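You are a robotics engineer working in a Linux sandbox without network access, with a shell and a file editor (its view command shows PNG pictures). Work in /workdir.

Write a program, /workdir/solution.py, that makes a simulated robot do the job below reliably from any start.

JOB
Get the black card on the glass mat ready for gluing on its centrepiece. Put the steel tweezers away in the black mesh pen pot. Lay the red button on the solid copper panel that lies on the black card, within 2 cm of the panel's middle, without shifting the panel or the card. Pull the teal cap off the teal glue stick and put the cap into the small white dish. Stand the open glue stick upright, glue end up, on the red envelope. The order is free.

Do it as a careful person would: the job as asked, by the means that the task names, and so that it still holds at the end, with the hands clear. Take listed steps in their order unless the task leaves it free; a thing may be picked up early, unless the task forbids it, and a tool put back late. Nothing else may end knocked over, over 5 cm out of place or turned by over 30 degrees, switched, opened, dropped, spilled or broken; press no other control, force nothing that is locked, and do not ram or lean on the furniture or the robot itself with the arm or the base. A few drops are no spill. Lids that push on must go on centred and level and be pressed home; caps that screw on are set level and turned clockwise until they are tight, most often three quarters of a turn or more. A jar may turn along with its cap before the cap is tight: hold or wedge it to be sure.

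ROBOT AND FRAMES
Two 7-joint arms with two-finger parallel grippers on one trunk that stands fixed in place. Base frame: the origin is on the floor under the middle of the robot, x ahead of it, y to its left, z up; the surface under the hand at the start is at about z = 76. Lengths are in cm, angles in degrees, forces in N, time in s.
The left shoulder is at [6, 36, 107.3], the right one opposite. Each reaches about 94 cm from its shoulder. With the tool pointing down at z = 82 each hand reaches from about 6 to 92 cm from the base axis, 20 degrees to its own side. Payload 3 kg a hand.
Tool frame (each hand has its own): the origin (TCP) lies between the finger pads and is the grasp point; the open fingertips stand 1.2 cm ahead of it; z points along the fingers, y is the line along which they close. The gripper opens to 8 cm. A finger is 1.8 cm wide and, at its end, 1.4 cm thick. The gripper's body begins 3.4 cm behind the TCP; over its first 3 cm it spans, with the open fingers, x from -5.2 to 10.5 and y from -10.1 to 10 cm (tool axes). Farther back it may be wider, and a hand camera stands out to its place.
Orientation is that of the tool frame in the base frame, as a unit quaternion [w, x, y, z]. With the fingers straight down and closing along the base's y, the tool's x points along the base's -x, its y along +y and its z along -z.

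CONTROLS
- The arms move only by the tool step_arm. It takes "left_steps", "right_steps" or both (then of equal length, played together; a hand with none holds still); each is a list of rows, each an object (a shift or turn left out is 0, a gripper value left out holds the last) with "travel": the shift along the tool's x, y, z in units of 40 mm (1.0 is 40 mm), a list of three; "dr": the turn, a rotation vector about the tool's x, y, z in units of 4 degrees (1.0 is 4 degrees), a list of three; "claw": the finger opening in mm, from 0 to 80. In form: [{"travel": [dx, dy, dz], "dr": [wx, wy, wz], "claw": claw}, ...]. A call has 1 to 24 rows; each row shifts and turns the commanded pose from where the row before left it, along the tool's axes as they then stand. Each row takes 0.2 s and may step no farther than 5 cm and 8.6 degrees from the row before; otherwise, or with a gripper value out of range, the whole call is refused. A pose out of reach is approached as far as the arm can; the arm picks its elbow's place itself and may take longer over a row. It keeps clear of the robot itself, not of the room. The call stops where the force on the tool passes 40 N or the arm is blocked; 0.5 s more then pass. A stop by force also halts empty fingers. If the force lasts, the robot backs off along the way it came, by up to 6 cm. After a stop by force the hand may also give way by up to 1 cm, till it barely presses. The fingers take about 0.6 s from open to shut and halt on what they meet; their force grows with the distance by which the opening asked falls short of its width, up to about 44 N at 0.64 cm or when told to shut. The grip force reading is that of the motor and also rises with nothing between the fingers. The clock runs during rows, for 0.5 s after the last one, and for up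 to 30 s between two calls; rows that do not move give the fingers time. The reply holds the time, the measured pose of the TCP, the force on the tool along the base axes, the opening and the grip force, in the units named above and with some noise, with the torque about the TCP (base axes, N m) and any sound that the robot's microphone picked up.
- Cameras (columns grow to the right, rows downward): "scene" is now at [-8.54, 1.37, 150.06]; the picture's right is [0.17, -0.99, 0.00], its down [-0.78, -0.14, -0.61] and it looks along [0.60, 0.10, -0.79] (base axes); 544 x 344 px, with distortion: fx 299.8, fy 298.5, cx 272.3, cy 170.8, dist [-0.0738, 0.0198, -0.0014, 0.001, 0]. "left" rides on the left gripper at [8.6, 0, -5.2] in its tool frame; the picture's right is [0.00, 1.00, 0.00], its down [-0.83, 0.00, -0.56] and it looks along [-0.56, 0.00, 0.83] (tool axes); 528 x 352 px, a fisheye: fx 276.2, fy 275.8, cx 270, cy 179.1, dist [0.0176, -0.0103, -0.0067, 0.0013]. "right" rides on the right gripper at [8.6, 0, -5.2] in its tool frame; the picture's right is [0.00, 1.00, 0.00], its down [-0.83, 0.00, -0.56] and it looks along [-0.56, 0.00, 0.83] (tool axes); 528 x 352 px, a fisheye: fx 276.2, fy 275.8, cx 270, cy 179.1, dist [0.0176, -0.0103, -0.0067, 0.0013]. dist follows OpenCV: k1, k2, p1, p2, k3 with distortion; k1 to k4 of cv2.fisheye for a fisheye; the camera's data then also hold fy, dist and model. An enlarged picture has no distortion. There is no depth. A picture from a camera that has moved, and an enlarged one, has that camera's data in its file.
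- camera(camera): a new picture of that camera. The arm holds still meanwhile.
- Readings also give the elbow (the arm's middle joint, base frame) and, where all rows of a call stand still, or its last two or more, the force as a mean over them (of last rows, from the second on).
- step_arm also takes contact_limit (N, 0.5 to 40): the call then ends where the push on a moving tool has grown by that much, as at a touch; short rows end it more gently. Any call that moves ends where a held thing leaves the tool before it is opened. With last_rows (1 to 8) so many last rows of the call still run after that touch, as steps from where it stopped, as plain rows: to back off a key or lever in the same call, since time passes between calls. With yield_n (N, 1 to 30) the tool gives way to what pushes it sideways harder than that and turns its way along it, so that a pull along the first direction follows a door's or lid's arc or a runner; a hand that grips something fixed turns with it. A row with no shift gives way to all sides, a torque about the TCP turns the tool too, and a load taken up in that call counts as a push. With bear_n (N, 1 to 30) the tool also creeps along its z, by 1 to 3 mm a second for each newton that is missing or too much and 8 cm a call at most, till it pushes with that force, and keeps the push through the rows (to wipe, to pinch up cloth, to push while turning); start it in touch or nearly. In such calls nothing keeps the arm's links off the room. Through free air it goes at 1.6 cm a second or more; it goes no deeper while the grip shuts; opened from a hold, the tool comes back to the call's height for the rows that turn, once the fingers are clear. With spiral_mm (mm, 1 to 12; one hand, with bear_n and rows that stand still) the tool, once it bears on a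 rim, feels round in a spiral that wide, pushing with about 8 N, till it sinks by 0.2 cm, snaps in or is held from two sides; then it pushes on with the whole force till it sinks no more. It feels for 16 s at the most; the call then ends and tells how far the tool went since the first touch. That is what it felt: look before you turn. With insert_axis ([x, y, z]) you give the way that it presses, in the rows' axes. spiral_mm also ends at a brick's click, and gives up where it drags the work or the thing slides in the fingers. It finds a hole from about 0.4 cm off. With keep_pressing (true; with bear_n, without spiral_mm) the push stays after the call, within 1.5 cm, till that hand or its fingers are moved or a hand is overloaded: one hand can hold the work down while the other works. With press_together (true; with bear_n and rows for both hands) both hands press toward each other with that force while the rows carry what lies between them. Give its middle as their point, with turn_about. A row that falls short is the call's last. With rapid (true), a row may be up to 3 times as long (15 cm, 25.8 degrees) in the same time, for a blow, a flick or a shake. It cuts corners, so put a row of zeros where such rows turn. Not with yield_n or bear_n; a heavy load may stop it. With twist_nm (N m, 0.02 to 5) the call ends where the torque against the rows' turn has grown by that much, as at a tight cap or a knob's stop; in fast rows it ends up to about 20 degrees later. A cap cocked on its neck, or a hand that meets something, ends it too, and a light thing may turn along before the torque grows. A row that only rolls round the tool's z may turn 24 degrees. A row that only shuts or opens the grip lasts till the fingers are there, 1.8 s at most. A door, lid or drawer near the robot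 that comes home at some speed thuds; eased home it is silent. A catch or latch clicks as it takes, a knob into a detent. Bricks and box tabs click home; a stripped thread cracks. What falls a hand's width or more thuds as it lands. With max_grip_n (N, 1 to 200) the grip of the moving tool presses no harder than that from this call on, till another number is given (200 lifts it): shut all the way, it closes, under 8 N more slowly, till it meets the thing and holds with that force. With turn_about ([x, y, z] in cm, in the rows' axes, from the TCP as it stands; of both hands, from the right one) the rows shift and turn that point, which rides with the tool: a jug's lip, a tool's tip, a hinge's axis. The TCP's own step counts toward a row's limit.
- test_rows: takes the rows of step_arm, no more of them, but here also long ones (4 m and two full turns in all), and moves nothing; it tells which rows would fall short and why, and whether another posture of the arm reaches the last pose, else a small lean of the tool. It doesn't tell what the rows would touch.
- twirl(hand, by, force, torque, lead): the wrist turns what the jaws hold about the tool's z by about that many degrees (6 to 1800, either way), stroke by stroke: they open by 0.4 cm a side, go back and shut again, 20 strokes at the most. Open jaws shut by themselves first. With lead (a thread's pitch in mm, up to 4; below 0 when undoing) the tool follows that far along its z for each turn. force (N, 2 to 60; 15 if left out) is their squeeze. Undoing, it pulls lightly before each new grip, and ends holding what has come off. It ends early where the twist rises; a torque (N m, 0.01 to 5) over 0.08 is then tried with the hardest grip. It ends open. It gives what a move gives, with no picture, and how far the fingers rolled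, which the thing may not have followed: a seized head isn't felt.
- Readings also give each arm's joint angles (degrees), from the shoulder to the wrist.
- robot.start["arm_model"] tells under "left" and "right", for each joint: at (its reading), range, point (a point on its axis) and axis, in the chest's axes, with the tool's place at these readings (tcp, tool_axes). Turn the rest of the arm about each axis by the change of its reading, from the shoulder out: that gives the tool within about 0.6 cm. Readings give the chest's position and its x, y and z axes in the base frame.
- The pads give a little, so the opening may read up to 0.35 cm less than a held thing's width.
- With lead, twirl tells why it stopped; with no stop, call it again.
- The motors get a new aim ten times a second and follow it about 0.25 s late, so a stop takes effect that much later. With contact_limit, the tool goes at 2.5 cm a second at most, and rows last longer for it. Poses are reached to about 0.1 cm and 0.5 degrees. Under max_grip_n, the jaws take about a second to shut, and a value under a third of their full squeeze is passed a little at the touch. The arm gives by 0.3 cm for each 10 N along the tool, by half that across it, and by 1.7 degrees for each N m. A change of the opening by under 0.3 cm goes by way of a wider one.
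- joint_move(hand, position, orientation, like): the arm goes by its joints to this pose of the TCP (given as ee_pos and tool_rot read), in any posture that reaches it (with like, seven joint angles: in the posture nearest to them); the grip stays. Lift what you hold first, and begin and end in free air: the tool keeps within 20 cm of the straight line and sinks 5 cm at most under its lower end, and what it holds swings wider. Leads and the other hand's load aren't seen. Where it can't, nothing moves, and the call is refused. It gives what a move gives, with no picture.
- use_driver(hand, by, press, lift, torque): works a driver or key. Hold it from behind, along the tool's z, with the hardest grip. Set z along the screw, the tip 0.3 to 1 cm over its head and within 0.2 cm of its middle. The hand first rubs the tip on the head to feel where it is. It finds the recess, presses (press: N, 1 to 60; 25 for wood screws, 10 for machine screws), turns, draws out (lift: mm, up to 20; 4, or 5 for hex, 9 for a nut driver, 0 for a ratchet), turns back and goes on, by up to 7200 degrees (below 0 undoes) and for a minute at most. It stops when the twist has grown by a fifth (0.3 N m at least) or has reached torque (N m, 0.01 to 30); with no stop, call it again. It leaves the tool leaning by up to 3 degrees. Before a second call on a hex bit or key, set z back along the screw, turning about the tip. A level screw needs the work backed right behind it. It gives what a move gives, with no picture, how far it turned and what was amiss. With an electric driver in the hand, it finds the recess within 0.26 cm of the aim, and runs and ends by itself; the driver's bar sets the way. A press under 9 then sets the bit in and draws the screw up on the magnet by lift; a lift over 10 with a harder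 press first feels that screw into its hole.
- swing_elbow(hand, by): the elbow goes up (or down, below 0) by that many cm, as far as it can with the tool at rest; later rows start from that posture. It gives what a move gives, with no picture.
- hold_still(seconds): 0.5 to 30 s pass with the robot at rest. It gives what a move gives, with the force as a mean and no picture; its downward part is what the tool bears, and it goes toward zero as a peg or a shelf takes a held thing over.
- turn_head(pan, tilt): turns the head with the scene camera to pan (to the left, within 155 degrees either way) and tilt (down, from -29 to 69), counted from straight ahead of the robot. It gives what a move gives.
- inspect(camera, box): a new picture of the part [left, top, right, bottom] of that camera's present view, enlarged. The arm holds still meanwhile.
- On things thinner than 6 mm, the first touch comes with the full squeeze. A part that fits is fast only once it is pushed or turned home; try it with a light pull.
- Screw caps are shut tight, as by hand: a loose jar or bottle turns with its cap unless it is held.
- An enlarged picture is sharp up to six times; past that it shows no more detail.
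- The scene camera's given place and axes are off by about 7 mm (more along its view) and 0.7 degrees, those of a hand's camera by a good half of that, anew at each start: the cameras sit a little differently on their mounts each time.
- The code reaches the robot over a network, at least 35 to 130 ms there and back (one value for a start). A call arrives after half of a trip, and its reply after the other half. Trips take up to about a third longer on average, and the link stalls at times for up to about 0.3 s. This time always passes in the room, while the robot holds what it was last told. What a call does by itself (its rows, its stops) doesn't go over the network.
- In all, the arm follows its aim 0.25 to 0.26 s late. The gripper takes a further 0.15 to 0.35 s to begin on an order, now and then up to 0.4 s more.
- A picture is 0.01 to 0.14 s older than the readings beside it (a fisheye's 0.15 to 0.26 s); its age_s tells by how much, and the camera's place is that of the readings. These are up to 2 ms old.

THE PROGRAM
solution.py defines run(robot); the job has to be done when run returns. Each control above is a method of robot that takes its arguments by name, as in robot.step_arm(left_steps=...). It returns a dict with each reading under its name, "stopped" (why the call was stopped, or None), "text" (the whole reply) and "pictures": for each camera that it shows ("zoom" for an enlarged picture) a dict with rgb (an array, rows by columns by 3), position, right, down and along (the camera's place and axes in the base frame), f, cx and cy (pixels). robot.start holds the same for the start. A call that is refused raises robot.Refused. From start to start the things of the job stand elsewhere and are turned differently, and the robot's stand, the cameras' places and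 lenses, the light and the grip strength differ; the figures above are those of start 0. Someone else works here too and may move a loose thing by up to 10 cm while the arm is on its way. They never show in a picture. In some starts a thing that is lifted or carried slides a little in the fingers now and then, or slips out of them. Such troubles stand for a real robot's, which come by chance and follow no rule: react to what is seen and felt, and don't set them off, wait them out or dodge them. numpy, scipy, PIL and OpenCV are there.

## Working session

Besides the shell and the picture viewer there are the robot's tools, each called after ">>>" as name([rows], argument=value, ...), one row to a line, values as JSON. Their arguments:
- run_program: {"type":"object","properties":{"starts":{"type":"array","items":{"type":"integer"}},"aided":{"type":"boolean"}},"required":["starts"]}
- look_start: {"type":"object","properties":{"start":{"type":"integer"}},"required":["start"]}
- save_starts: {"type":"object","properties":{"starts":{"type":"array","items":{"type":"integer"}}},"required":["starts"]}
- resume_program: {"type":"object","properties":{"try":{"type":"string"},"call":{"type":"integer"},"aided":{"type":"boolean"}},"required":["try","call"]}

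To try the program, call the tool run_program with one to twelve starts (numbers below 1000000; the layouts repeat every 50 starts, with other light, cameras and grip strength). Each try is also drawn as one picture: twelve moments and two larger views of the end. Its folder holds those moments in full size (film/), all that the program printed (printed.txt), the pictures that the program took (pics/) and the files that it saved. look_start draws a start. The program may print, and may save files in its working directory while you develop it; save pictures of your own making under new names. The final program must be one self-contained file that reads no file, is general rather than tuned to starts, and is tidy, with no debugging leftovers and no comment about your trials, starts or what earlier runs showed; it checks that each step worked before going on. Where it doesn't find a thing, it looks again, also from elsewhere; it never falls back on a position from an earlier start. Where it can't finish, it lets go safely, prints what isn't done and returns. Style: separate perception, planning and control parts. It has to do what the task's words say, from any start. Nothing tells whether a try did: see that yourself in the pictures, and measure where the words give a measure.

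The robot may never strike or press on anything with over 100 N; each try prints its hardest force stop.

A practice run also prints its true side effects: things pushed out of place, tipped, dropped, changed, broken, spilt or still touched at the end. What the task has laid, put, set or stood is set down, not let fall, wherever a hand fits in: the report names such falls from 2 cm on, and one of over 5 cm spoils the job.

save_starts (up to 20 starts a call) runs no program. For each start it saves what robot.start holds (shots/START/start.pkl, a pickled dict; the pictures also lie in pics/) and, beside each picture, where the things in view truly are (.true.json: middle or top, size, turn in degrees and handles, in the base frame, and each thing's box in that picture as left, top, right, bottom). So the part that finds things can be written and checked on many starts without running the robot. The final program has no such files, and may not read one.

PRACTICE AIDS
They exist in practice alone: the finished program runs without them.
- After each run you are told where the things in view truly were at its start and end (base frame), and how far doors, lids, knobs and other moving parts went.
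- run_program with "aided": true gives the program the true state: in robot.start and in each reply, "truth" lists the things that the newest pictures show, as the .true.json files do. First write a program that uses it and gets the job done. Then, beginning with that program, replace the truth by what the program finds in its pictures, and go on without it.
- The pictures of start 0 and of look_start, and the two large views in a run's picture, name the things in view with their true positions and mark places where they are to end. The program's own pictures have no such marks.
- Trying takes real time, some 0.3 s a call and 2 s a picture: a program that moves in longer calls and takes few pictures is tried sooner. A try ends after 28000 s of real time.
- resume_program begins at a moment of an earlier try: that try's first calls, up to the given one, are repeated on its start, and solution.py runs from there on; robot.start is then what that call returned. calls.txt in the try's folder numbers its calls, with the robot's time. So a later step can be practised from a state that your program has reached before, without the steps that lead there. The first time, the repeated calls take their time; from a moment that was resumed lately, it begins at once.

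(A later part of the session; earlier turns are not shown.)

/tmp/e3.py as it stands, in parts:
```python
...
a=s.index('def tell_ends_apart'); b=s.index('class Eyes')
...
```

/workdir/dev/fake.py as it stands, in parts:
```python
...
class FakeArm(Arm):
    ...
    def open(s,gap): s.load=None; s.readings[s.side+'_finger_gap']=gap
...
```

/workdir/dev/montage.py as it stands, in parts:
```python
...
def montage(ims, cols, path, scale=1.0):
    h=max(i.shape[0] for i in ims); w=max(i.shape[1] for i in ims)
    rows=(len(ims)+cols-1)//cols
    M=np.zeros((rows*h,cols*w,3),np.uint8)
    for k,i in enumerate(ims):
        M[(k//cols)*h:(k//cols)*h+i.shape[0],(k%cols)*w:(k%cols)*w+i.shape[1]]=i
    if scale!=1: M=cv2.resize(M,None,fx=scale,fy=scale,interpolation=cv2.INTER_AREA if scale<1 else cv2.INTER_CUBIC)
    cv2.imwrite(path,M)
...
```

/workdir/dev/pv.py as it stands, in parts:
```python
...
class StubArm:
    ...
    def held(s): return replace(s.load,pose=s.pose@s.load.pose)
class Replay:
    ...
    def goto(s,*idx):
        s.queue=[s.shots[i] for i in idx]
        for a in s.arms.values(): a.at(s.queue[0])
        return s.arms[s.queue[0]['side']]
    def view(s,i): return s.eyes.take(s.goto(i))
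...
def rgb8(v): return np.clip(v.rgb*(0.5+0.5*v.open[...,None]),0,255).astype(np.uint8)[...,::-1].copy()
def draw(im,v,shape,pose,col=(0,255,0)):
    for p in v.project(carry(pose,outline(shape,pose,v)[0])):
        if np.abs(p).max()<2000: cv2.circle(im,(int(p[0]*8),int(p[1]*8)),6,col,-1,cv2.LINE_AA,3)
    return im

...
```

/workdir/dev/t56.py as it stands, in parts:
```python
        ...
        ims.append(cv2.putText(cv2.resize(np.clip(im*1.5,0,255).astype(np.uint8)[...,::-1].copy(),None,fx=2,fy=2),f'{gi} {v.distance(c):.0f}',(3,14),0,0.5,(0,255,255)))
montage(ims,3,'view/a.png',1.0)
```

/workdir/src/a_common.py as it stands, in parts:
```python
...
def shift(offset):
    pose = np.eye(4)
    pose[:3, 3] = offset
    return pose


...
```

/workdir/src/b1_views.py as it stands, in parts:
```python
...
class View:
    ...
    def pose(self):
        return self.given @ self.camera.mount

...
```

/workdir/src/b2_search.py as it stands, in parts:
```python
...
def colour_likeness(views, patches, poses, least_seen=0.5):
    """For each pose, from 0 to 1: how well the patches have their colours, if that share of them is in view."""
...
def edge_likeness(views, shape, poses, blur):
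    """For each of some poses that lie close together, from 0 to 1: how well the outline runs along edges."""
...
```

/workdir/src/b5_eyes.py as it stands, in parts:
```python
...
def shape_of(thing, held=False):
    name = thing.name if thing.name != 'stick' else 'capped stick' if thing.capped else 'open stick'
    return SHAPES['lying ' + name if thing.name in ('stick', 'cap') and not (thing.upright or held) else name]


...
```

>>> run_program(starts=[458,470,503,511,524,527], aided=true)

```text
start 458: the program ran to its end; ended at 432 s after 187 calls; force stops 0; side effects: none; picture: runs/037_start458/film.png
truly, at the start (base frame, cm): steel craft tweezers middle [71.6, -17.2, 76.8], turned -122.0 degrees; pen pot middle [25.4, -10.9, 80.9], turned 54.0 degrees; button middle [23.3, 23.1, 76.2], turned 51.0 degrees; copper spacer panel middle [53.7, 4.5, 76.6], turned -93.0 degrees; glue stick middle [40.0, -23.0, 80.3], turned -90.0 degrees; small dish middle [52.9, -19.7, 77.7], turned -90.0 degrees; red envelope middle [35.4, 8.1, 76.0], turned -95.0 degrees; clear glue cap middle [67.7, 16.1, 78.1], turned -90.0 degrees; glue stick cap middle [40.0, -23.0, 84.1], turned -90.0 degrees; glass craft mat middle [64.1, 4.7, 76.2], turned -90.0 degrees; black card panel middle [53.7, 4.7, 76.5], turned -94.0 degrees; copper tree base middle [73.0, 11.0, 76.6], turned -63.0 degrees; wide copper tree tier middle [73.5, 12.2, 76.5], turned -30.0 degrees; copper tree top middle [75.2, 9.4, 76.5], turned -63.0 degrees; copper offcut middle [71.3, 25.5, 76.6], turned 70.0 degrees; copper art deco frame middle [54.6, -5.4, 76.5], turned -95.0 degrees
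truly, at the end (base frame, cm): steel craft tweezers middle [25.1, -12.4, 81.5], turned -7.0 degrees; pen pot middle [25.4, -10.9, 80.9], turned 54.0 degrees; button middle [53.5, 4.5, 76.8], turned 19.0 degrees; copper spacer panel middle [53.7, 4.5, 76.6], turned -93.0 degrees; glue stick middle [35.4, 8.3, 80.4], turned 60.0 degrees; small dish middle [52.9, -19.7, 77.7], turned -90.0 degrees; red envelope middle [35.4, 8.1, 76.0], turned -95.0 degrees; craft glue bottle middle [37.7, -67.0, 77.5], turned -90.0 degrees; cream card base middle [52.5, -50.5, 76.0], turned -88.0 degrees; sliding press bed middle [64.4, 55.0, 81.3], slid to 0.0 (shut 0.0, open 17.0); white insert paper middle [54.0, -70.5, 76.0]; ruler middle [46.5, 77.0, 76.1], turned -89.0 degrees; white background panel middle [56.5, -35.0, 76.0], turned -92.0 degrees; red mounting card middle [60.0, 71.5, 76.0], turned -96.0 degrees; press crank middle [72.0, 51.8, 85.1], turned to 0.0 degrees (shut 0.0, open 360.0); kraft gift tag middle [65.5, -43.5, 76.0], turned -94.0 degrees
truly, parts that move: sliding press bed slides from 0 (shut) to 170 (open) mm: 0 at the start, 0 to 0 on the way, 0 at the end; press crank turns from 0 (shut) to 360 (open) degrees: 0 at the start, 0 to 0 on the way, 0 at the end; tweezer leg turns from 0 (shut) to 4 (open) degrees: -0 at the start, -0 to 0.1 on the way, -0 at the end
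[26] things have changed on the way to the button; planning anew
[35] holding the button
[45] set the button down
[57] holding the tweezers
[84] set the tweezers down
[95] holding the stick
[109] pulled the cap off
[115] REFUSED joint_move it found no way there; nothing moved
[121] !! forced slip of stick False [37.3 29.5 87.5]
[122] heard thud
[123] setback: the stick slipped out of the fingers
[134] ~~ survey: dish seen [ 53.08 -20.17  76.5 ] true [52.9, -19.7, 77.7]
[144] set the cap down
[148] REFUSED joint_move it found no way there; nothing moved
[155] holding the stick
[164] set the stick down
[187] done: the button on the middle of the copper panel
[187] done: the tweezers in the pen pot
[187] done: the open glue stick upright on the envelope
[187] done: the cap in the dish
[187] cpu 121.3

start 470: the program ran to its end; ended at 367 s after 164 calls; force stops 0; side effects: none; picture: runs/037_start470/film.png
truly, at the start (base frame, cm): steel craft tweezers middle [71.6, -2.2, 76.8], turned -122.0 degrees; pen pot middle [24.7, -12.4, 80.9], turned -22.0 degrees; button middle [37.2, 33.9, 76.2], turned 91.0 degrees; copper spacer panel middle [53.7, 19.5, 76.6], turned -93.0 degrees; glue stick middle [40.0, -8.0, 80.3], turned -90.0 degrees; small dish middle [57.3, -4.7, 77.7], turned -171.0 degrees; red envelope middle [23.6, 17.0, 76.0], turned 91.0 degrees; glue stick cap middle [40.0, -8.0, 84.1], turned -90.0 degrees; red gel pen cap middle [28.2, -13.3, 86.7], turned -22.0 degrees; yellow gel pen cap middle [27.8, -14.3, 86.8], turned -22.0 degrees; clear glue cap middle [67.7, 31.1, 78.1], turned -90.0 degrees; black card panel middle [53.7, 19.7, 76.5], turned -94.0 degrees; copper offcut middle [71.3, 40.5, 76.6], turned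 70.0 degrees; glass craft mat middle [64.1, 19.7, 76.2], turned -90.0 degrees; red gel pen middle [25.6, -12.2, 82.3], turned -22.0 degrees; copper offcut middle [73.2, 41.6, 76.5], turned 90.0 degrees
truly, at the end (base frame, cm): steel craft tweezers middle [23.8, -11.6, 81.5], turned 49.0 degrees; pen pot middle [24.7, -12.4, 80.9], turned -22.0 degrees; button middle [53.7, 19.4, 76.8], turned 60.0 degrees; copper spacer panel middle [53.7, 19.5, 76.6], turned -94.0 degrees; glue stick middle [23.8, 17.2, 80.4], turned 135.0 degrees; small dish middle [57.3, -4.7, 77.7], turned -171.0 degrees; red envelope middle [23.6, 17.0, 76.0], turned 91.0 degrees; craft glue bottle middle [37.7, -52.0, 77.5], turned -90.0 degrees; white insert paper middle [54.0, -55.5, 76.0]; cream card base middle [52.5, -35.5, 76.0], turned -88.0 degrees; sliding press bed middle [64.4, 70.0, 81.3], slid to 0.0 (shut 0.0, open 17.0); press crank middle [72.0, 66.8, 85.1], turned to 0.0 degrees (shut 0.0, open 360.0); lid middle [73.0, -52.0, 81.5], turned -90.0 degrees; yellow gel pen cap middle [27.8, -14.3, 86.7], turned -22.0 degrees; gold beads jar middle [73.0, -52.0, 78.9], turned -90.0 degrees; red gel pen cap middle [28.2, -13.4, 86.7], turned -17.0 degrees
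truly, parts that move: sliding press bed slides from 0 (shut) to 170 (open) mm: 0 at the start, 0 to 0 on the way, 0 at the end; press crank turns from 0 (shut) to 360 (open) degrees: 0 at the start, 0 to 0 on the way, 0 at the end; tweezer leg turns from 0 (shut) to 4 (open) degrees: -0 at the start, -0 to 0.1 on the way, -0 at the end
[31] holding the button
[41] set the button down
[53] holding the tweezers
[82] set the tweezers down
[93] holding the stick
[98] REFUSED joint_move it found no way there; nothing moved
[100] REFUSED joint_move it found no way there; nothing moved
[100] setback: no clear way for the right arm
[101] REFUSED joint_move it found no way there; nothing moved
[103] REFUSED joint_move it found no way there; nothing moved
[103] setback: no clear way for the right arm
[117] pulled the cap off
[128] set the stick down
[140] set the cap down
[163] ~~ survey: stick seen [23.23 17.15 80.35] true [23.8, 17.2, 80.4]
[164] done: the button on the middle of the copper panel
[164] done: the tweezers in the pen pot
[164] done: the open glue stick upright on the envelope
[164] done: the cap in the dish
[164] cpu 97.8

start 503: the program ran to its end; ended at 455 s after 191 calls; force stops 0; side effects: none; picture: runs/037_start503/film.png
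truly, at the start (base frame, cm): steel craft tweezers middle [76.6, -12.2, 76.8], turned -122.0 degrees; pen pot middle [34.9, 5.2, 80.9], turned 147.0 degrees; button middle [39.2, -5.8, 76.2], turned -171.0 degrees; copper spacer panel middle [58.7, 9.5, 76.6], turned -93.0 degrees; glue stick middle [45.0, -18.0, 80.3], turned -90.0 degrees; small dish middle [61.1, -14.1, 77.7], turned -34.0 degrees; red envelope middle [38.7, 24.9, 76.0], turned 167.0 degrees; glue stick cap middle [45.0, -18.0, 84.1], turned -90.0 degrees; clear glue cap middle [72.7, 21.1, 78.1], turned -90.0 degrees; black card panel middle [58.7, 9.7, 76.5], turned -94.0 degrees; glass craft mat middle [69.1, 9.7, 76.2], turned -90.0 degrees; yellow gel pen cap middle [32.2, 7.6, 86.8], turned 147.0 degrees; red gel pen cap middle [31.6, 6.7, 86.7], turned 147.0 degrees; copper tree base middle [78.0, 16.0, 76.6], turned -63.0 degrees; copper offcut middle [76.3, 30.5, 76.6], turned 70.0 degrees; copper art deco frame middle [59.6, -0.4, 76.5], turned -95.0 degrees
truly, at the end (base frame, cm): steel craft tweezers middle [34.1, 2.5, 82.4], turned 63.0 degrees; pen pot middle [34.9, 5.2, 80.9], turned 147.0 degrees; button middle [58.9, 9.0, 76.8], turned 105.0 degrees; copper spacer panel middle [58.7, 9.5, 76.6], turned -93.0 degrees; glue stick middle [38.7, 24.9, 80.4], turned 54.0 degrees; small dish middle [61.1, -14.1, 77.7], turned -34.0 degrees; red envelope middle [38.7, 24.9, 76.0], turned 167.0 degrees; craft glue bottle middle [42.7, -62.0, 77.5], turned -90.0 degrees; cream card base middle [57.5, -45.5, 76.0], turned -88.0 degrees; white insert paper middle [59.0, -65.5, 76.0]; sliding press bed middle [69.4, 60.0, 81.3], slid to 0.0 (shut 0.0, open 17.0); ruler middle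 [51.5, 82.0, 76.1], turned -89.0 degrees; white background panel middle [61.5, -30.0, 76.0], turned -92.0 degrees; press crank middle [77.0, 56.8, 85.1], turned to 0.0 degrees (shut 0.0, open 360.0); kraft gift tag middle [70.5, -38.5, 76.0], turned -94.0 degrees
truly, parts that move: sliding press bed slides from 0 (shut) to 170 (open) mm: 0 at the start, 0 to 0 on the way, 0 at the end; press crank turns from 0 (shut) to 360 (open) degrees: 0 at the start, 0 to 0 on the way, 0 at the end; tweezer leg turns from 0 (shut) to 4 (open) degrees: -0 at the start, -0 to 0.1 on the way, -0 at the end
[30] holding the button
[32] ~~ button in right off [ 0.41 -0.06  0.28] tilt 2
[34] ~~ button in right off [ 0.43 -0.05  0.22] tilt 2
[40] set the button down
[49] holding the tweezers
[73] set the tweezers down
[83] holding the stick
[95] pulled the cap off
[98] !! forced slip of stick False [43.8 38.7 86.4]
[99] heard thud
[100] setback: the stick slipped out of the fingers
[120] set the cap down
[131] holding the stick
[139] set the stick down
[147] things have changed on the way to the stick; planning anew
[152] things have changed on the way to the stick; planning anew
[160] holding the stick
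[170] set the stick down
[191] done: the button on the middle of the copper panel
[191] done: the tweezers in the pen pot
[191] done: the open glue stick upright on the envelope
[191] done: the cap in the dish
[191] cpu 129.9

start 511: the program ran to its end; ended at 361 s after 158 calls; force stops 0; side effects: none; picture: runs/037_start511/film.png
truly, at the start (base frame, cm): steel craft tweezers middle [71.6, -7.1, 76.8], turned -122.0 degrees; pen pot middle [25.4, -19.4, 80.9], turned 88.0 degrees; button middle [40.9, 30.4, 76.2], turned 109.0 degrees; copper spacer panel middle [53.7, 14.5, 76.6], turned -93.0 degrees; glue stick middle [40.0, -13.0, 80.3], turned -90.0 degrees; small dish middle [54.8, -7.3, 77.7], turned 178.0 degrees; red envelope middle [28.5, 24.0, 76.0], turned -154.0 degrees; glue stick cap middle [40.0, -13.0, 84.1], turned -90.0 degrees; yellow gel pen cap middle [26.1, -15.9, 86.8], turned 87.0 degrees; red gel pen cap middle [25.0, -15.8, 86.7], turned 88.0 degrees; yellow gel pen middle [26.0, -18.7, 82.3], turned 87.0 degrees; black card panel middle [53.7, 14.7, 76.5], turned -94.0 degrees; red gel pen middle [24.9, -18.7, 82.3], turned 88.0 degrees; clear glue cap middle [67.7, 26.1, 78.1], turned -90.0 degrees; white background panel middle [56.5, -25.0, 76.0], turned -92.0 degrees; glass craft mat middle [64.1, 14.7, 76.2], turned -90.0 degrees
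truly, at the end (base frame, cm): steel craft tweezers middle [24.6, -20.9, 81.5], turned 152.0 degrees; pen pot middle [25.4, -19.4, 80.9], turned 88.0 degrees; button middle [53.5, 14.5, 76.8], turned 79.0 degrees; copper spacer panel middle [53.7, 14.5, 76.6], turned -93.0 degrees; glue stick middle [28.7, 23.9, 80.4], turned 87.0 degrees; small dish middle [54.8, -7.3, 77.7], turned 178.0 degrees; red envelope middle [28.5, 24.0, 76.0], turned -154.0 degrees; craft glue bottle middle [37.7, -57.0, 77.5], turned -90.0 degrees; white insert paper middle [54.0, -60.5, 76.0]; cream card base middle [52.5, -40.5, 76.0], turned -88.0 degrees; sliding press bed middle [64.4, 65.0, 81.3], slid to 0.0 (shut 0.0, open 17.0); tweezer leg middle [25.0, -20.8, 81.8], turned to -0.0 degrees (shut 0.0, open 4.0); press crank middle [72.0, 61.8, 85.1], turned to 0.0 degrees (shut 0.0, open 360.0); yellow gel pen middle [26.0, -18.7, 82.2], turned 88.0 degrees; red gel pen middle [25.0, -18.6, 82.2], turned 90.0 degrees; lid middle [73.0, -57.0, 81.5], turned -90.0 degrees
truly, parts that move: sliding press bed slides from 0 (shut) to 170 (open) mm: 0 at the start, 0 to 0 on the way, 0 at the end; press crank turns from 0 (shut) to 360 (open) degrees: 0 at the start, 0 to 0 on the way, 0 at the end; tweezer leg turns from 0 (shut) to 4 (open) degrees: -0 at the start, -0 to 0.1 on the way, -0 at the end
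[30] holding the button
[40] set the button down
[48] things have changed on the way to the tweezers; planning anew
[57] holding the tweezers
[84] set the tweezers down
[94] holding the stick
[106] pulled the cap off
[109] REFUSED joint_move it found no way there; nothing moved
[112] REFUSED joint_move it found no way there; nothing moved
[112] setback: no clear way for the left arm
[121] set the stick down
[132] set the cap down
[158] done: the button on the middle of the copper panel
[158] done: the tweezers in the pen pot
[158] done: the open glue stick upright on the envelope
[158] done: the cap in the dish
[158] cpu 98.1

start 524: the program ran to its end; ended at 469 s after 191 calls; force stops 0; side effects: none; picture: runs/037_start524/film.png
truly, at the start (base frame, cm): steel craft tweezers middle [71.6, -2.2, 76.8], turned -122.0 degrees; pen pot middle [40.6, -17.3, 80.9], turned -129.0 degrees; button middle [29.7, 18.6, 76.2], turned -51.0 degrees; copper spacer panel middle [53.7, 19.5, 76.6], turned -93.0 degrees; glue stick middle [40.0, -8.0, 80.3], turned -90.0 degrees; small dish middle [57.3, -5.0, 77.7], turned 96.0 degrees; red envelope middle [35.6, 30.5, 76.0], turned -116.0 degrees; red gel pen cap middle [38.8, -20.4, 86.7], turned -129.0 degrees; yellow gel pen cap middle [38.0, -19.8, 86.8], turned -129.0 degrees; glue stick cap middle [40.0, -8.0, 84.1], turned -90.0 degrees; red gel pen middle [40.6, -18.2, 82.3], turned -129.0 degrees; yellow gel pen middle [39.7, -17.5, 82.3], turned -129.0 degrees; short lamp head middle [65.8, -17.5, 133.6], turned to 0.0 degrees (shut -60.0, open 60.0); black card panel middle [53.7, 19.7, 76.5], turned -94.0 degrees; white background panel middle [56.5, -20.0, 76.0], turned -92.0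 degrees; glass craft mat middle [64.1, 19.7, 76.2], turned -90.0 degrees
truly, at the end (base frame, cm): steel craft tweezers middle [38.2, -17.3, 82.0], turned 67.0 degrees; pen pot middle [40.5, -17.2, 80.9], turned -128.0 degrees; button middle [53.5, 19.4, 76.8], turned -111.0 degrees; copper spacer panel middle [53.7, 19.5, 76.6], turned -94.0 degrees; glue stick middle [35.7, 30.5, 80.4], turned -27.0 degrees; small dish middle [57.3, -5.0, 77.7], turned 96.0 degrees; red envelope middle [35.6, 30.5, 76.0], turned -116.0 degrees; craft glue bottle middle [37.7, -52.0, 77.5], turned -90.0 degrees; white insert paper middle [54.0, -55.5, 76.0]; cream card base middle [52.5, -35.5, 76.0], turned -88.0 degrees; red gel pen cap middle [38.8, -20.4, 86.7], turned -129.0 degrees; yellow gel pen cap middle [38.0, -19.8, 86.7], turned -128.0 degrees; sliding press bed middle [64.4, 70.0, 81.3], slid to 0.0 (shut 0.0, open 17.0); tweezer leg middle [38.3, -17.1, 82.5], turned to -0.0 degrees (shut 0.0, open 4.0); press crank middle [72.0, 66.8, 85.1], turned to 0.0 degrees (shut 0.0, open 360.0); red gel pen middle [40.5, -18.1, 82.2], turned -129.0 degrees
truly, parts that move: short lamp head turns from -60 (shut) to 60 (open) degrees: 0 at the start, 0 to 0 on the way, 0 at the end; sliding press bed slides from 0 (shut) to 170 (open) mm: 0 at the start, 0 to 0 on the way, 0 at the end; press crank turns from 0 (shut) to 360 (open) degrees: 0 at the start, 0 to 0 on the way, 0 at the end; tweezer leg turns from 0 (shut) to 4 (open) degrees: -0 at the start, -0 to 0.2 on the way, -0 at the end
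[30] holding the button
[40] set the button down
[48] things have changed on the way to the tweezers; planning anew
[57] holding the tweezers
[82] set the tweezers down
[93] holding the stick
[106] pulled the cap off
[109] !! forced slip of stick False [38.9 54.2 86.6]
[111] setback: the stick slipped out of the fingers
[133] set the cap down
[143] holding the stick
[150] set the stick down
[161] holding the stick
[170] set the stick down
[191] done: the button on the middle of the copper panel
[191] done: the tweezers in the pen pot
[191] done: the open glue stick upright on the envelope
[191] done: the cap in the dish
[191] cpu 129.6

start 527: the program ran to its end; ended at 595 s after 249 calls; force stops 0; side effects: none; picture: runs/037_start527/film.png
truly, at the start (base frame, cm): steel craft tweezers middle [71.6, -17.1, 76.8], turned -122.0 degrees; pen pot middle [27.3, -7.9, 80.9], turned -62.0 degrees; button middle [35.9, -0.6, 76.2], turned 173.0 degrees; copper spacer panel middle [53.7, 4.5, 76.6], turned -93.0 degrees; glue stick middle [40.0, -23.0, 80.3], turned -90.0 degrees; small dish middle [50.4, -18.7, 77.7], turned 169.0 degrees; red envelope middle [27.9, 21.1, 76.0], turned 82.0 degrees; glue stick cap middle [40.0, -23.0, 84.1], turned -90.0 degrees; red gel pen cap middle [29.5, -10.8, 86.7], turned -62.0 degrees; yellow gel pen cap middle [28.5, -11.3, 86.8], turned -62.0 degrees; red gel pen middle [28.1, -8.3, 82.3], turned -62.0 degrees; yellow gel pen middle [27.2, -8.8, 82.3], turned -62.0 degrees; clear glue cap middle [67.7, 16.1, 78.1], turned -90.0 degrees; white background panel middle [56.5, -35.0, 76.0], turned -92.0 degrees; copper tree base middle [73.0, 11.0, 76.6], turned -63.0 degrees; wide copper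 tree tier middle [73.5, 12.2, 76.5], turned -30.0 degrees
truly, at the end (base frame, cm): steel craft tweezers middle [29.7, -8.5, 82.1], turned 93.0 degrees; pen pot middle [27.3, -7.9, 80.9], turned -62.0 degrees; button middle [53.7, 4.6, 76.8], turned 128.0 degrees; copper spacer panel middle [53.7, 4.5, 76.6], turned -93.0 degrees; glue stick middle [27.8, 21.1, 80.4], turned 66.0 degrees; small dish middle [50.4, -18.7, 77.7], turned 169.0 degrees; red envelope middle [27.9, 21.1, 76.0], turned 82.0 degrees; craft glue bottle middle [37.7, -67.0, 77.5], turned -90.0 degrees; cream card base middle [52.5, -50.5, 76.0], turned -88.0 degrees; sliding press bed middle [64.4, 55.0, 81.3], slid to 0.0 (shut 0.0, open 17.0); white insert paper middle [54.0, -70.5, 76.0]; ruler middle [46.5, 77.0, 76.1], turned -89.0 degrees; white background panel middle [56.5, -35.0, 76.0], turned -92.0 degrees; red mounting card middle [60.0, 71.5, 76.0], turned -96.0 degrees; press crank middle [72.0, 51.8, 85.1], turned to 0.0 degrees (shut 0.0, open 360.0); kraft gift tag middle [65.5, -43.5, 76.0], turned -94.0 degrees
truly, parts that move: sliding press bed slides from 0 (shut) to 170 (open) mm: 0 at the start, 0 to 0 on the way, 0 at the end; press crank turns from 0 (shut) to 360 (open) degrees: 0 at the start, 0 to 0 on the way, 0 at the end; tweezer leg turns from 0 (shut) to 4 (open) degrees: -0 at the start, -0 to 0.1 on the way, -0 at the end
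[29] holding the button
[39] set the button down
[47] things have changed on the way to the tweezers; planning anew
[56] holding the tweezers
[85] set the tweezers down
[96] holding the stick
[101] REFUSED joint_move it found no way there; nothing moved
[103] REFUSED joint_move it found no way there; nothing moved
[103] setback: no clear way for the right arm
[104] REFUSED joint_move it found no way there; nothing moved
[106] REFUSED joint_move it found no way there; nothing moved
[106] setback: no clear way for the right arm
[107] REFUSED joint_move it found no way there; nothing moved
[109] REFUSED joint_move it found no way there; nothing moved
[109] setback: no clear way for the right arm
[117] ~~ stick in right off [-1.3   0.14  1.97] tilt 1
[118] ~~ stick in right off [-1.3   0.14  1.97] tilt 1
[124] pulled the cap off
[126] ~~ stick in left off [-2.35  0.07  0.33] tilt 1
[126] ~~ cap in right off [-1.25 -0.08  1.96] tilt 1
[128] setback: touched something on the way to the envelope
[130] ~~ stick in left off [-2.38  0.05  0.29] tilt 2
[130] ~~ cap in right off [-1.24 -0.09  1.96] tilt 1
[132] setback: touched something on the way to the envelope
[134] ~~ stick in left off [-2.34 -0.04  0.17] tilt 3
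[134] ~~ cap in right off [-1.24 -0.09  1.97] tilt 1
[136] setback: touched something on the way to the envelope
[138] ~~ stick in left off [-2.37 -0.03  0.15] tilt 4
[138] ~~ cap in right off [-1.28  0.07  1.94] tilt 1
[140] setback: touched something on the way to the envelope
[141] heard thud
[141] setback: the cap slipped out of the fingers
[148] ~~ stick in left off [-2.38 -0.05  0.15] tilt 76
[150] ~~ stick in left off [-2.39  0.01  0.14] tilt 76
[152] ~~ stick in left off [-2.38  0.01  0.13] tilt 76
[155] ~~ stick in left off [-2.38 -0.02  0.14] tilt 76
[160] setback: the stick did not come to rest at the right height
[164] setback: the stick did not come to rest at the right height
[178] holding the cap
[187] set the cap down
[218] holding the stick
[220] ~~ stick in left off [-0.56 -0.02  0.77] tilt 0
[222] ~~ stick in left off [-0.64 -0.01  0.73] tilt 0
[227] set the stick down
[249] done: the button on the middle of the copper panel
[249] done: the tweezers in the pen pot
[249] done: the open glue stick upright on the envelope
[249] done: the cap in the dish
[249] cpu 184.7
```

```bash
cd /workdir && for d in runs/0[123]*; do f=$d/printed.txt; [ -f $f ] && grep -E "~~ (stick|cap|tweezers|button) in" $f | awk -v d=$d '{k=$3 $5; if(!(k in s)){s[k]=1; print d, $0}}'; done | awk '{print}' | tail -90 | cut -c6-110; sed -n '/^9[5-9] /,/^128 /p' runs/037_start527/calls.log | cut -c1-220
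```

```text
012_start0 [57] ~~ tweezers in right off [-0.94 -0.04  0.07] tilt 28
012_start0 [104] ~~ stick in left off [-0.49 -0.04  0.17] tilt 0
012_start1 [58] ~~ tweezers in right off [-0.42  0.04  0.03] tilt 48
012_start1 [114] ~~ cap in right off [0.89 0.05 0.34] tilt 7
012_start2 [59] ~~ tweezers in right off [-0.4   0.02  0.05] tilt 30
012_start3 [96] ~~ stick in left off [ 0.48 -0.04 -0.23] tilt 0
012_start3 [96] ~~ cap in right off [ 0.47 -0.02 -0.35] tilt 0
012_start4 [105] ~~ cap in right off [ 0.46  0.03 -0.29] tilt 1
012_start4 [107] ~~ stick in left off [ 0.43  0.05 -0.31] tilt 0
012_start5 [69] ~~ tweezers in right off [-0.44  0.03  0.12] tilt 30
012_start5 [147] ~~ stick in left off [ 0.45 -0.09 -0.09] tilt 0
013_start8 [136] ~~ tweezers in left off [-0.65 -0.02  0.11] tilt 95
013_start8 [247] ~~ cap in right off [ 0.36 -0.06  0.41] tilt 91
016_start16 [289] ~~ cap in left off [ 0.36 -0.01 -0.46] tilt 0
018_start64 [100] ~~ tweezers in right off [-0.57  0.04  0.21] tilt 49
018_start75 [57] ~~ tweezers in right off [0.42 0.02 0.01] tilt 30
018_start75 [114] ~~ cap in right off [0.47 0.   0.15] tilt 8
030_start277 [57] ~~ tweezers in right off [0.5  0.   0.03] tilt 30
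031_start214 [33] ~~ button in left off [-0.4  -0.06  0.21] tilt 0
031_start315 [59] ~~ tweezers in right off [ 0.42 -0.01 -0.  ] tilt 30
031_start322 [115] ~~ cap in left off [0.44 0.   0.39] tilt 0
031_start351 [59] ~~ tweezers in right off [-0.63  0.03  0.14] tilt 49
033_start402 [135] ~~ tweezers in right off [ 0.24 -0.01 -1.13] tilt 164
033_start402 [146] ~~ tweezers in left off [ 1.12 -0.06 -0.03] tilt 104
033_start402 [169] ~~ stick in right off [-1.56  0.19  1.62] tilt 2
033_start408 [106] ~~ tweezers in left off [-0.41 -0.03  0.09] tilt 94
033_start419 [148] ~~ stick in left off [ 0.66 -0.08 -0.51] tilt 0
033_start419 [148] ~~ cap in right off [ 0.8  -0.06 -0.46] tilt 0
033_start424 [166] ~~ tweezers in right off [ 0.06 -0.08  0.64] tilt 30
033_start424 [178] ~~ tweezers in left off [-0.57  0.04  0.41] tilt 90
033_start424 [235] ~~ stick in right off [ 0.47 -0.03 -0.46] tilt 4
034_start315 [56] ~~ tweezers in right off [0.57 0.02 0.09] tilt 30
034_start322 [58] ~~ tweezers in right off [ 0.42 -0.02  0.11] tilt 30
036_start453 [71] ~~ tweezers in left off [-0.41  0.04  0.13] tilt 93
036_start458 [171] ~~ stick in right off [ 1.07  0.02 -0.66] tilt 179
036_start458 [204] ~~ stick in left off [ 23.51 -46.28  43.3 ] tilt 149
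036_start458 [204] ~~ cap in right off [-4.18 67.51 11.33] tilt 171
036_start462 [168] ~~ cap in right off [ 0.58 -0.01 -0.32] tilt 10
037_start503 [32] ~~ button in right off [ 0.41 -0.06  0.28] tilt 2
037_start527 [117] ~~ stick in right off [-1.3   0.14  1.97] tilt 1
037_start527 [126] ~~ stick in left off [-2.35  0.07  0.33] tilt 1
037_start527 [126] ~~ cap in right off [-1.25 -0.08  1.96] tilt 1
95 t=218.8 step_arm _run_code>work>pick>grip right [40.33, -23.01, 84.48] gap 2.39 F [-0.8, 1.2, 0.6] J [15, 20, 8, 130, -7, 75, -1]  
96 t=220.1 step_arm work>pick>retreat>move right [40.28, -22.92, 86.83] gap 2.24 F [-0.2, 0.1, -0.7] J [15, 17, 8, 130, -7, 78, -2]  
97 t=221.6 joint_move swing>travel><genexpr>>swing right [40.33, -22.92, 100.72] gap 2.23 F [0.1, -0.5, -0.8] J [14, 2, 9, 125, -5, 97, -5]  
98 t=223.6 joint_move swing>travel><genexpr>>swing right [54.36, -34.21, 100.62] gap 2.23 F [0.4, 0.4, 0.0] J [9, 0, 6, 131, -42, 68, -56]  
99 t=225.8 joint_move swing>travel><genexpr>>swing right [60.74, -35.13, 99.72] gap 2.23 F [-0.5, -1.5, 0.1] J [5, 0, 1, 137, -79, 35, -106]  
100 t=228.5 joint_move swing>travel><genexpr>>swing right [53.31, -32.26, 97.19] gap 2.23 F [1.2, 0.1, -0.4] J [0, -7, -6, 150, -90, 2, -185]  
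101 joint_move REFUSED it found no way there; nothing moved
102 t=229.8 joint_move swing>travel><genexpr>>swing left [35.97, 54.01, 100.0] gap 1.86 F [0.9, 1.0, 0.1] J [-24, -30, -8, 160, -5, 51, -27]  
103 joint_move REFUSED it found no way there; nothing moved
104 joint_move REFUSED it found no way there; nothing moved
105 t=234.3 joint_move swing>travel><genexpr>>swing left [35.97, 54.01, 100.0] gap 1.86 F [-0.1, 0.3, -0.6] J [-24, -30, -8, 160, -5, 51, -27]  
106 joint_move REFUSED it found no way there; nothing moved
107 joint_move REFUSED it found no way there; nothing moved
108 t=238.4 joint_move swing>travel><genexpr>>swing left [35.97, 54.01, 100.0] gap 1.86 F [0.7, 0.2, -0.5] J [-24, -30, -8, 160, -5, 51, -27]  
109 joint_move REFUSED it found no way there; nothing moved
110 t=243.3 joint_move swing>travel><genexpr>>swing right [55.96, -6.48, 95.37] gap 2.23 F [-0.1, 0.0, -1.0] J [15, 12, 6, 129, -97, -2, -142]  
111 t=245.8 joint_move swing>travel><genexpr>>swing right [44.01, 20.03, 93.65] gap 2.23 F [0.2, 0.0, -0.8] J [22, 33, 26, 107, -109, -4, -96]  
112 t=247.0 joint_move swing>travel><genexpr>>swing right [43.95, 19.96, 87.92] gap 2.23 F [-0.3, 0.7, 0.5] J [14, 44, 37, 104, -127, 3, -86]  
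113 t=248.3 step_arm carry_on>pull_cap>meet>open left [35.97, 54.0, 100.02] gap 4.98 F [-0.3, -0.4, 0.0] J [-24, -30, -8, 160, -5, 51, -27]  
114 t=250.7 joint_move meet>travel><genexpr>>swing left [42.21, 44.65, 93.92] gap 4.98 F [-0.1, -0.2, 0.4] J [-17, -2, -6, 141, 21, 71, -2]  
115 t=252.4 joint_move meet>travel><genexpr>>swing left [49.11, 31.11, 88.44] gap 4.98 F [-0.2, -0.4, -0.8] J [-14, 27, 0, 122, 47, 90, 24]  
116 t=254.4 step_arm carry_on>pull_cap>meet>move left [46.71, 25.92, 86.46] gap 4.98 F [0.0, -0.2, -0.8] J [-9, 26, 1, 129, 52, 85, 22]  
117 t=254.4 camera pull_cap>meet>look_at_load>take | stick in right: off [-1.3   0.14  1.97] tilt 1
118 t=254.4 camera pull_cap>meet>look_at_load>take | stick in right: off [-1.3   0.14  1.97] tilt 1
119 t=257.4 step_arm carry_on>pull_cap>meet>creep left [45.48, 23.47, 85.37] gap 4.98 F [-0.3, 0.4, -0.2] J [-8, 26, 3, 131, 54, 82, 21]  
120 t=259.8 step_arm carry_on>pull_cap>meet>creep left [44.02, 20.08, 83.9] gap 4.98 F [0.3, 0.1, 0.4] J [-6, 27, 5, 133, 58, 78, 20]  
121 t=261.9 step_arm carry_on>pull_cap>meet>grip left [44.07, 20.11, 83.9] gap 2.4 F [1.4, -1.2, 0.4] J [-6, 26, 5, 133, 58, 78, 20]  
122 t=263.6 step_arm _carry>carry_on>pull_cap>move right [44.0, 19.99, 89.06] gap 2.23 F [-1.1, 0.9, 0.3] J [15, 42, 36, 104, -125, 2, -86]  pop
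123 t=265.2 step_arm _carry>carry_on>pull_cap>move right [44.09, 20.02, 91.35] gap 2.23 F [-0.5, 0.4, -0.9] J [18, 38, 32, 105, -119, -1, -89]  
124 t=266.8 step_arm _carry>carry_on>pull_cap>move right [42.28, 16.19, 95.62] gap 2.23 F [0.6, 0.2, -0.9] J [12, 27, 35, 114, -120, -4, -85]  
125 t=271.0 step_arm put_in_place>home_in>go_to>move left [32.87, 26.28, 88.39] gap 2.4 F [-0.9, 0.1, -0.4] J [-7, 13, 2, 145, 36, 87, 14]  
126 t=271.0 camera home_in>look_again>close_look>take | stick in left: off [-2.35  0.07  0.33] tilt 1 | cap in right: off [-1.25 -0.08  1.96] tilt 1
     locate black 7.4 1 [27.43 -7.33 76.  ] 0.76 / 0.50
     locate red 9.9 18 [28.08 21.34 76.  ] 0.96 / 0.62
127 t=276.7 step_arm carry_on>put_in_place>home_in>creep left [28.74, 21.8, 82.83] gap 2.4 F [0.7, -0.1, 0.6] J [-3, 20, 6, 150, 44, 76, 9] stopped in row 19 (left hand): the force on the tool changed by as much as was a
128 t=278.1 step_arm carry_on>put_in_place>home_in>move left [32.7, 26.32, 88.38] gap 2.4 F [0.5, -0.1, -0.3] J [-7, 13, 2, 145, 36, 87, 14]  
```

```bash
cd /workdir && sed -n '/^15[5-9] /,/^185 /p' runs/033_start402/calls.log | grep -v locate | cut -c1-200; cat > dev/t58.py <<'E'
# likeness of the held stick against its slide
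from pv import *
ims=[]
for run,ns in (('037_start527',(117,118)),('033_start402',(169,170)),('037_start511',None),('037_start470',None),('037_start503',None)):
    R=Replay(run); idx=[i for i,sh in enumerate(R.shots) if (sh['n'] in ns if ns else 'look_at_load' in sh['stack'] and any(l[0]=='stick' for l in sh['loads'].values()))][:2]
    views=[R.view(i) for i in idx]; holder=R.goto(idx[0]); held=holder.held()
    shape=replace(shape_of(held,held=True),least_seen=0.3,crispness=0.6); s=np.arange(-3.2,1.7,0.4)
    poses=np.array([held.pose@shift(z*Z) for z in s]); print(run); print(np.round(s,2))
    for vs in (views,views[:1],views[1:]):
        print(np.round([colour_likeness(vs,shape.patches,p[None],0.3)[0]**0.4*edge_likeness(vs,shape,p[None],0.1)[0]**0.6 for p in poses],2))
    ims+=[draw(rgb8(v),v,shape,held.pose) for v in views]
montage(ims[:6],3,'view/a.png',1.0)
E
dev/py -c "
import numpy as np; np.set_printoptions(linewidth=200,suppress=True); exec(open('dev/t58.py').read())"
```

```text
155 t=399.0 step_arm work>pick>home_in>open right [36.01, -53.99, 99.98] gap 4.97 F [0.1, 0.5, 0.3] J [-24, -30, -7, 160, -5, 50, -27]  
156 t=401.2 joint_move travel><genexpr>>_swing>swing left [35.97, 54.06, 100.0] gap 1.87 F [0.8, -0.3, -0.9] J [-23, -30, -8, 160, -6, 51, -26]  
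157 t=402.9 joint_move travel><genexpr>>_swing>swing right [46.29, -37.14, 97.75] gap 4.97 F [-0.1, 1.1, -0.1] J [-5, -5, 2, 137, 5, 70, -4]  
158 t=404.6 joint_move travel><genexpr>>_swing>swing right [44.76, -12.84, 93.47] gap 4.97 F [-0.6, 0.2, 0.8] J [15, 20, 10, 114, 14, 89, 19]  
159 t=404.6 camera home_in>look_again>close_look>take
160 t=408.4 step_arm work>pick>home_in>creep right [43.22, -12.82, 87.47] gap 4.97 F [0.7, 0.2, 0.1] J [15, 24, 10, 118, 14, 80, 18]  
161 t=408.4 camera home_in>look_again>close_look>take
162 t=411.6 step_arm _run_code>work>pick>creep right [40.04, -12.69, 84.64] gap 4.97 F [-0.3, 0.1, 0.2] J [16, 23, 10, 124, 15, 74, 17]  
163 t=413.3 step_arm _run_code>work>pick>grip right [40.04, -12.68, 84.64] gap 2.41 F [-1.0, -0.7, 0.7] J [16, 23, 10, 124, 15, 74, 17]  
164 t=415.7 step_arm work>pick>retreat>move right [39.96, -12.83, 92.13] gap 2.29 F [-0.9, -0.5, -0.3] J [15, 14, 11, 124, 16, 83, 19]  
165 t=421.1 step_arm pull_cap>meet>go_to>move right [36.03, 19.9, 88.23] gap 2.29 F [-0.4, -0.3, -1.1] J [38, 28, 28, 117, 102, 10, 50]  
166 t=422.3 step_arm carry_on>pull_cap>meet>open left [35.99, 54.01, 100.01] gap 4.99 F [-0.3, -0.5, 0.4] J [-23, -30, -8, 160, -6, 51, -26]  
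167 t=424.7 joint_move travel><genexpr>>_swing>swing left [35.96, 32.25, 88.45] gap 4.99 F [0.4, 0.4, -0.8] J [-15, 6, -10, 157, 61, 78, 15]  
168 t=425.9 step_arm carry_on>pull_cap>meet>move left [35.96, 26.73, 86.39] gap 4.99 F [-0.5, 0.4, -0.3] J [-10, 9, -4, 159, 72, 74, 12]  
169 t=425.9 camera pull_cap>meet>look_at_load>take | stick in right: off [-1.56  0.19  1.62] tilt 2
170 t=425.9 camera pull_cap>meet>look_at_load>take | stick in right: off [-1.56  0.19  1.62] tilt 2
171 t=428.7 step_arm carry_on>pull_cap>meet>creep left [35.94, 23.81, 86.33] gap 4.99 F [0.2, -0.6, 0.1] J [-8, 8, -1, 160, 77, 72, 12]  
172 t=431.1 step_arm carry_on>pull_cap>meet>creep left [35.97, 20.05, 84.91] gap 4.99 F [0.4, 0.3, -0.4] J [-4, 11, 3, 160, 85, 70, 10]  
173 t=432.6 step_arm carry_on>pull_cap>meet>grip left [36.02, 20.05, 84.92] gap 2.4 F [2.4, 0.1, -0.3] J [-4, 11, 3, 160, 85, 70, 10]  
174 t=434.4 step_arm work>carry_on>pull_cap>move right [36.0, 20.03, 88.7] gap 2.29 F [-0.8, -2.2, -16.9] J [38, 28, 28, 117, 99, 9, 52]  
175 t=435.7 step_arm work>carry_on>pull_cap>move right [36.12, 20.3, 91.14] gap 0.0 F [-0.5, 0.1, 0.4] J [37, 25, 29, 118, 95, 10, 58] stopped in row 4 (right hand): the held thing left the tool; the 
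176 t=436.9 step_arm work>carry_on>pull_cap>open right [36.13, 20.31, 91.1] gap 5.0 F [0.6, 0.3, -0.4] J [37, 25, 29, 118, 95, 10, 58]  
177 t=438.7 step_arm work>carry_on>pull_cap>move right [36.13, 13.92, 97.33] gap 5.0 F [-0.9, 0.3, 0.6] J [32, 8, 28, 132, 88, 18, 68]  
178 t=442.3 joint_move travel><genexpr>>_swing>swing right [52.33, -21.49, 100.92] gap 5.0 F [-0.4, 0.3, -0.6] J [4, -11, 10, 146, 41, 34, 20]  
179 t=444.3 joint_move travel><genexpr>>_swing>swing right [35.98, -53.98, 99.95] gap 5.0 F [-1.2, 1.2, -0.1] J [-23, -30, -8, 160, -5, 50, -27]  
180 t=445.9 step_arm put_in_place>home_in>go_to>move left [38.12, 26.48, 86.81] gap 2.38 F [-0.2, -0.8, -0.4] J [-8, 17, -2, 144, 51, 83, 16]  
181 t=446.9 step_arm home_in>go_to>move>_slip left [38.12, 26.47, 86.82] gap 3.9 F [0.5, 0.3, 0.0] J [-8, 17, -2, 144, 51, 83, 16]  
182 t=448.1 step_arm home_in>go_to>move>_slip left [38.12, 26.47, 86.81] gap 0.0 F [0.6, 0.5, 0.3] J [-8, 17, -2, 144, 51, 83, 16]  
183 t=449.7 step_arm work>survey>tour>open left [38.12, 26.47, 86.81] gap 7.96 F [-1.0, -0.7, -0.6] J [-8, 17, -2, 144, 51, 83, 16]  
184 t=451.8 joint_move travel><genexpr>>_swing>swing left [53.0, 22.01, 98.95] gap 7.96 F [0.4, -0.9, 0.3] J [9, -4, 7, 136, 1, 48, 16]  
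185 t=451.8 camera work>survey>tour>take
037_start527
[-3.2 -2.8 -2.4 -2.  -1.6 -1.2 -0.8 -0.4 -0.   0.4  0.8  1.2  1.6]
[0.62 0.58 0.56 0.57 0.57 0.56 0.57 0.57 0.57 0.57 0.57 0.54 0.55]
[0.66 0.55 0.53 0.52 0.52 0.52 0.51 0.5  0.48 0.48 0.45 0.43 0.42]
[0.58 0.59 0.56 0.59 0.59 0.59 0.6  0.54 0.53 0.53 0.55 0.45 0.48]
033_start402
[-3.2 -2.8 -2.4 -2.  -1.6 -1.2 -0.8 -0.4 -0.   0.4  0.8  1.2  1.6]
[0.61 0.65 0.57 0.51 0.51 0.51 0.5  0.5  0.52 0.56 0.59 0.6  0.58]
[0.69 0.75 0.58 0.43 0.43 0.44 0.42 0.43 0.48 0.54 0.56 0.57 0.56]
[0.52 0.54 0.55 0.56 0.56 0.55 0.55 0.53 0.47 0.46 0.48 0.49 0.41]
037_start511
[-3.2 -2.8 -2.4 -2.  -1.6 -1.2 -0.8 -0.4 -0.   0.4  0.8  1.2  1.6]
[0.39 0.4  0.41 0.41 0.43 0.46 0.61 0.59 0.46 0.51 0.49 0.47 0.48]
[0.37 0.38 0.38 0.37 0.4  0.44 0.68 0.68 0.46 0.49 0.5  0.45 0.48]
[0.39 0.4  0.41 0.43 0.46 0.47 0.51 0.41 0.38 0.41 0.37 0.32 0.31]
037_start470
[-3.2 -2.8 -2.4 -2.  -1.6 -1.2 -0.8 -0.4 -0.   0.4  0.8  1.2  1.6]
[0.31 0.32 0.33 0.35 0.37 0.41 0.43 0.6  0.6  0.45 0.44 0.43 0.42]
[0.28 0.28 0.31 0.33 0.37 0.41 0.45 0.73 0.73 0.43 0.38 0.37 0.4 ]
[0.33 0.33 0.33 0.37 0.37 0.4  0.39 0.43 0.38 0.37 0.38 0.38 0.29]
037_start503
[-3.2 -2.8 -2.4 -2.  -1.6 -1.2 -0.8 -0.4 -0.   0.4  0.8  1.2  1.6]
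[0.42 0.42 0.43 0.45 0.45 0.47 0.5  0.67 0.66 0.48 0.5  0.52 0.49]
[0.42 0.42 0.43 0.41 0.43 0.44 0.47 0.77 0.77 0.43 0.44 0.48 0.48]
[0.39 0.4  0.38 0.45 0.42 0.46 0.51 0.45 0.43 0.4  0.38 0.35 0.32]
```

View /workdir/view/a.png

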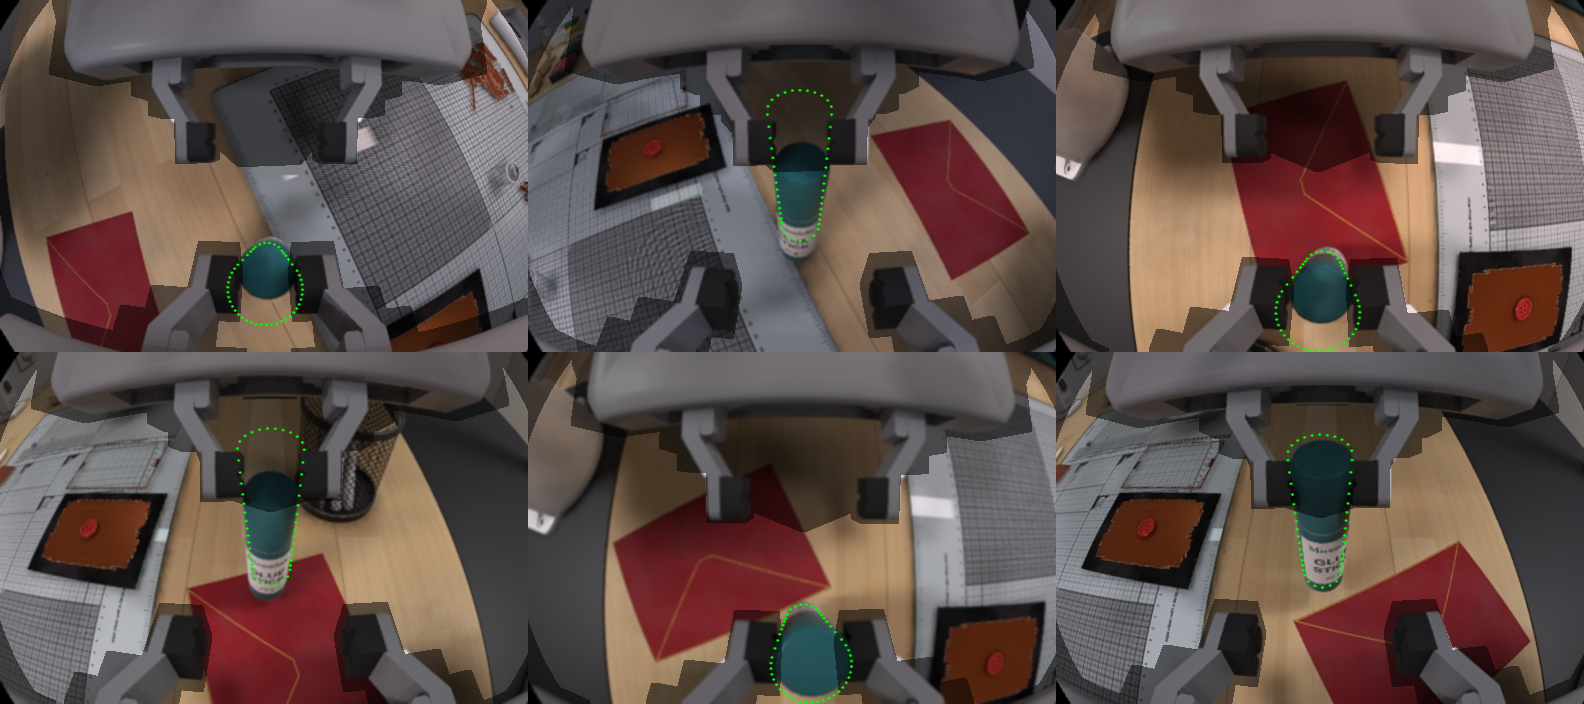

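```bash
cd /workdir && cat > dev/t59.py <<'E'
# change of the opening while a thing is held
import glob,re,collections,os
out=collections.defaultdict(list)
for f in sorted(glob.glob('runs/0[123]*/calls.log')):
    run=f.split('/')[1]
    if int(run[:3])<18: continue
    pr=open(f.replace('calls.log','printed.txt')).read()
    marks=[(int(n),w) for n,w in re.findall(r'\[(\d+)\] holding the (\w+)',pr)]
    held={}
    for line in open(f):
        m=re.match(r'(\d+) t=\S+ \w+ (\S+) (left|right) (\[.*?\]) gap (\S+)',line)
        if not m: continue
        n,stack,side,gap=int(m[1]),m[2],m[3],float(m[5])
        if stack.endswith('>grip'):
            name=next((w for k,w in marks if 0<k-n<3),None) or ('second '+next((w for k,w in marks[::-1] if k<n),'?') if 'meet' in stack else None)
            if name: held[side]=[name,gap,n,[]]
        elif side in held:
            h=held[side]
            if stack.endswith('open') or '_slip' in stack or gap<0.3 or gap>h[1]+0.7:
                out[h[0]].append((run,h[2],h[1],h[3],gap<0.3)); del held[side]
            else: h[3].append(round(gap-h[1],2))
import numpy as np
for k,v in out.items():
    lo=np.array([min(x[3],default=0) for x in v]); print(k,len(v),'width',np.percentile([x[2] for x in v],[0,5,50,95,100]),'least change',np.percentile(lo,[5,25,50,95]))
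    for x in v:
        if min(x[3],default=0)<(-0.06 if 'tweez' not in k and k!='button' else -0.15) or x[4]: print('    ',x[0],x[1],x[2],x[3][:10],'LOST' if x[4] else '')
E
python3 dev/t59.py
```

```text
button 71 width [1.97 2.   2.03 2.07 2.08] least change [-0.01  0.    0.    0.  ]
     018_start64 31 2.0 [0.0] LOST
     034_start408 28 2.01 [0.0] LOST
     034_start408 60 2.03 [0.01] LOST
tweezers 66 width [0.66   1.1225 1.16   1.19   1.2   ] least change [-0.01  0.    0.    0.  ]
second tweezers 64 width [0.84 0.86 0.88 0.91 0.93] least change [-0.01  0.    0.    0.  ]
     031_start276 62 0.9 [0.0, 0.0, 0.0, 0.0] LOST
second stick 61 width [2.35 2.36 2.39 2.42 2.42] least change [-0.03 -0.01  0.    0.  ]
     036_start458 197 2.42 [-0.15, -0.15, -0.15, -0.15] 
stick 72 width [2.28   2.3155 2.4    2.46   2.48  ] least change [-0.109  -0.0325 -0.01    0.    ]
     018_start70 92 2.45 [0.0, 0.0, 0.0, 0.0, 0.0, 0.0, -0.1, -0.09, -0.09, -0.09] 
     023_start114 115 2.33 [0.0, 0.01, 0.01, 0.0, 0.0, 0.0, -0.03, -0.03, -0.03, -0.07] 
     031_start114 125 2.36 [-0.08, -0.07, -0.07, -0.07, -0.08, -0.08, -0.08, -0.08, -0.08, -0.08] 
     031_start360 95 2.44 [0.0, 0.0, 0.0, 0.0, 0.0, 0.0, -0.13, -0.13, -0.13] 
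     032_start401 90 2.37 [0.0, -0.01, -0.01, -0.02, -0.02, -0.02, -0.08, -0.09, -0.09, -0.09] 
     033_start402 163 2.41 [-0.12, -0.12, -0.12] LOST
     033_start402 210 2.4 [0.0, 0.0, 0.0, 0.0, 0.0, 0.0, 0.0, -0.13] 
     036_start450 85 2.37 [0.0, 0.02, 0.02, 0.02, 0.01, 0.01, -0.04, -0.04, -0.05, -0.05] 
     037_start503 82 2.36 [0.0, 0.0, 0.0, 0.0, 0.0, -0.03, -0.03, -0.04, -0.09, -0.09] 
     037_start527 95 2.39 [-0.15, -0.16, -0.16, -0.16, -0.16, -0.16, -0.16, -0.16, -0.16, -0.16] LOST
cap 7 width [2.28  2.307 2.42  2.454 2.46 ] least change [-0.01  -0.005  0.     0.   ]
```

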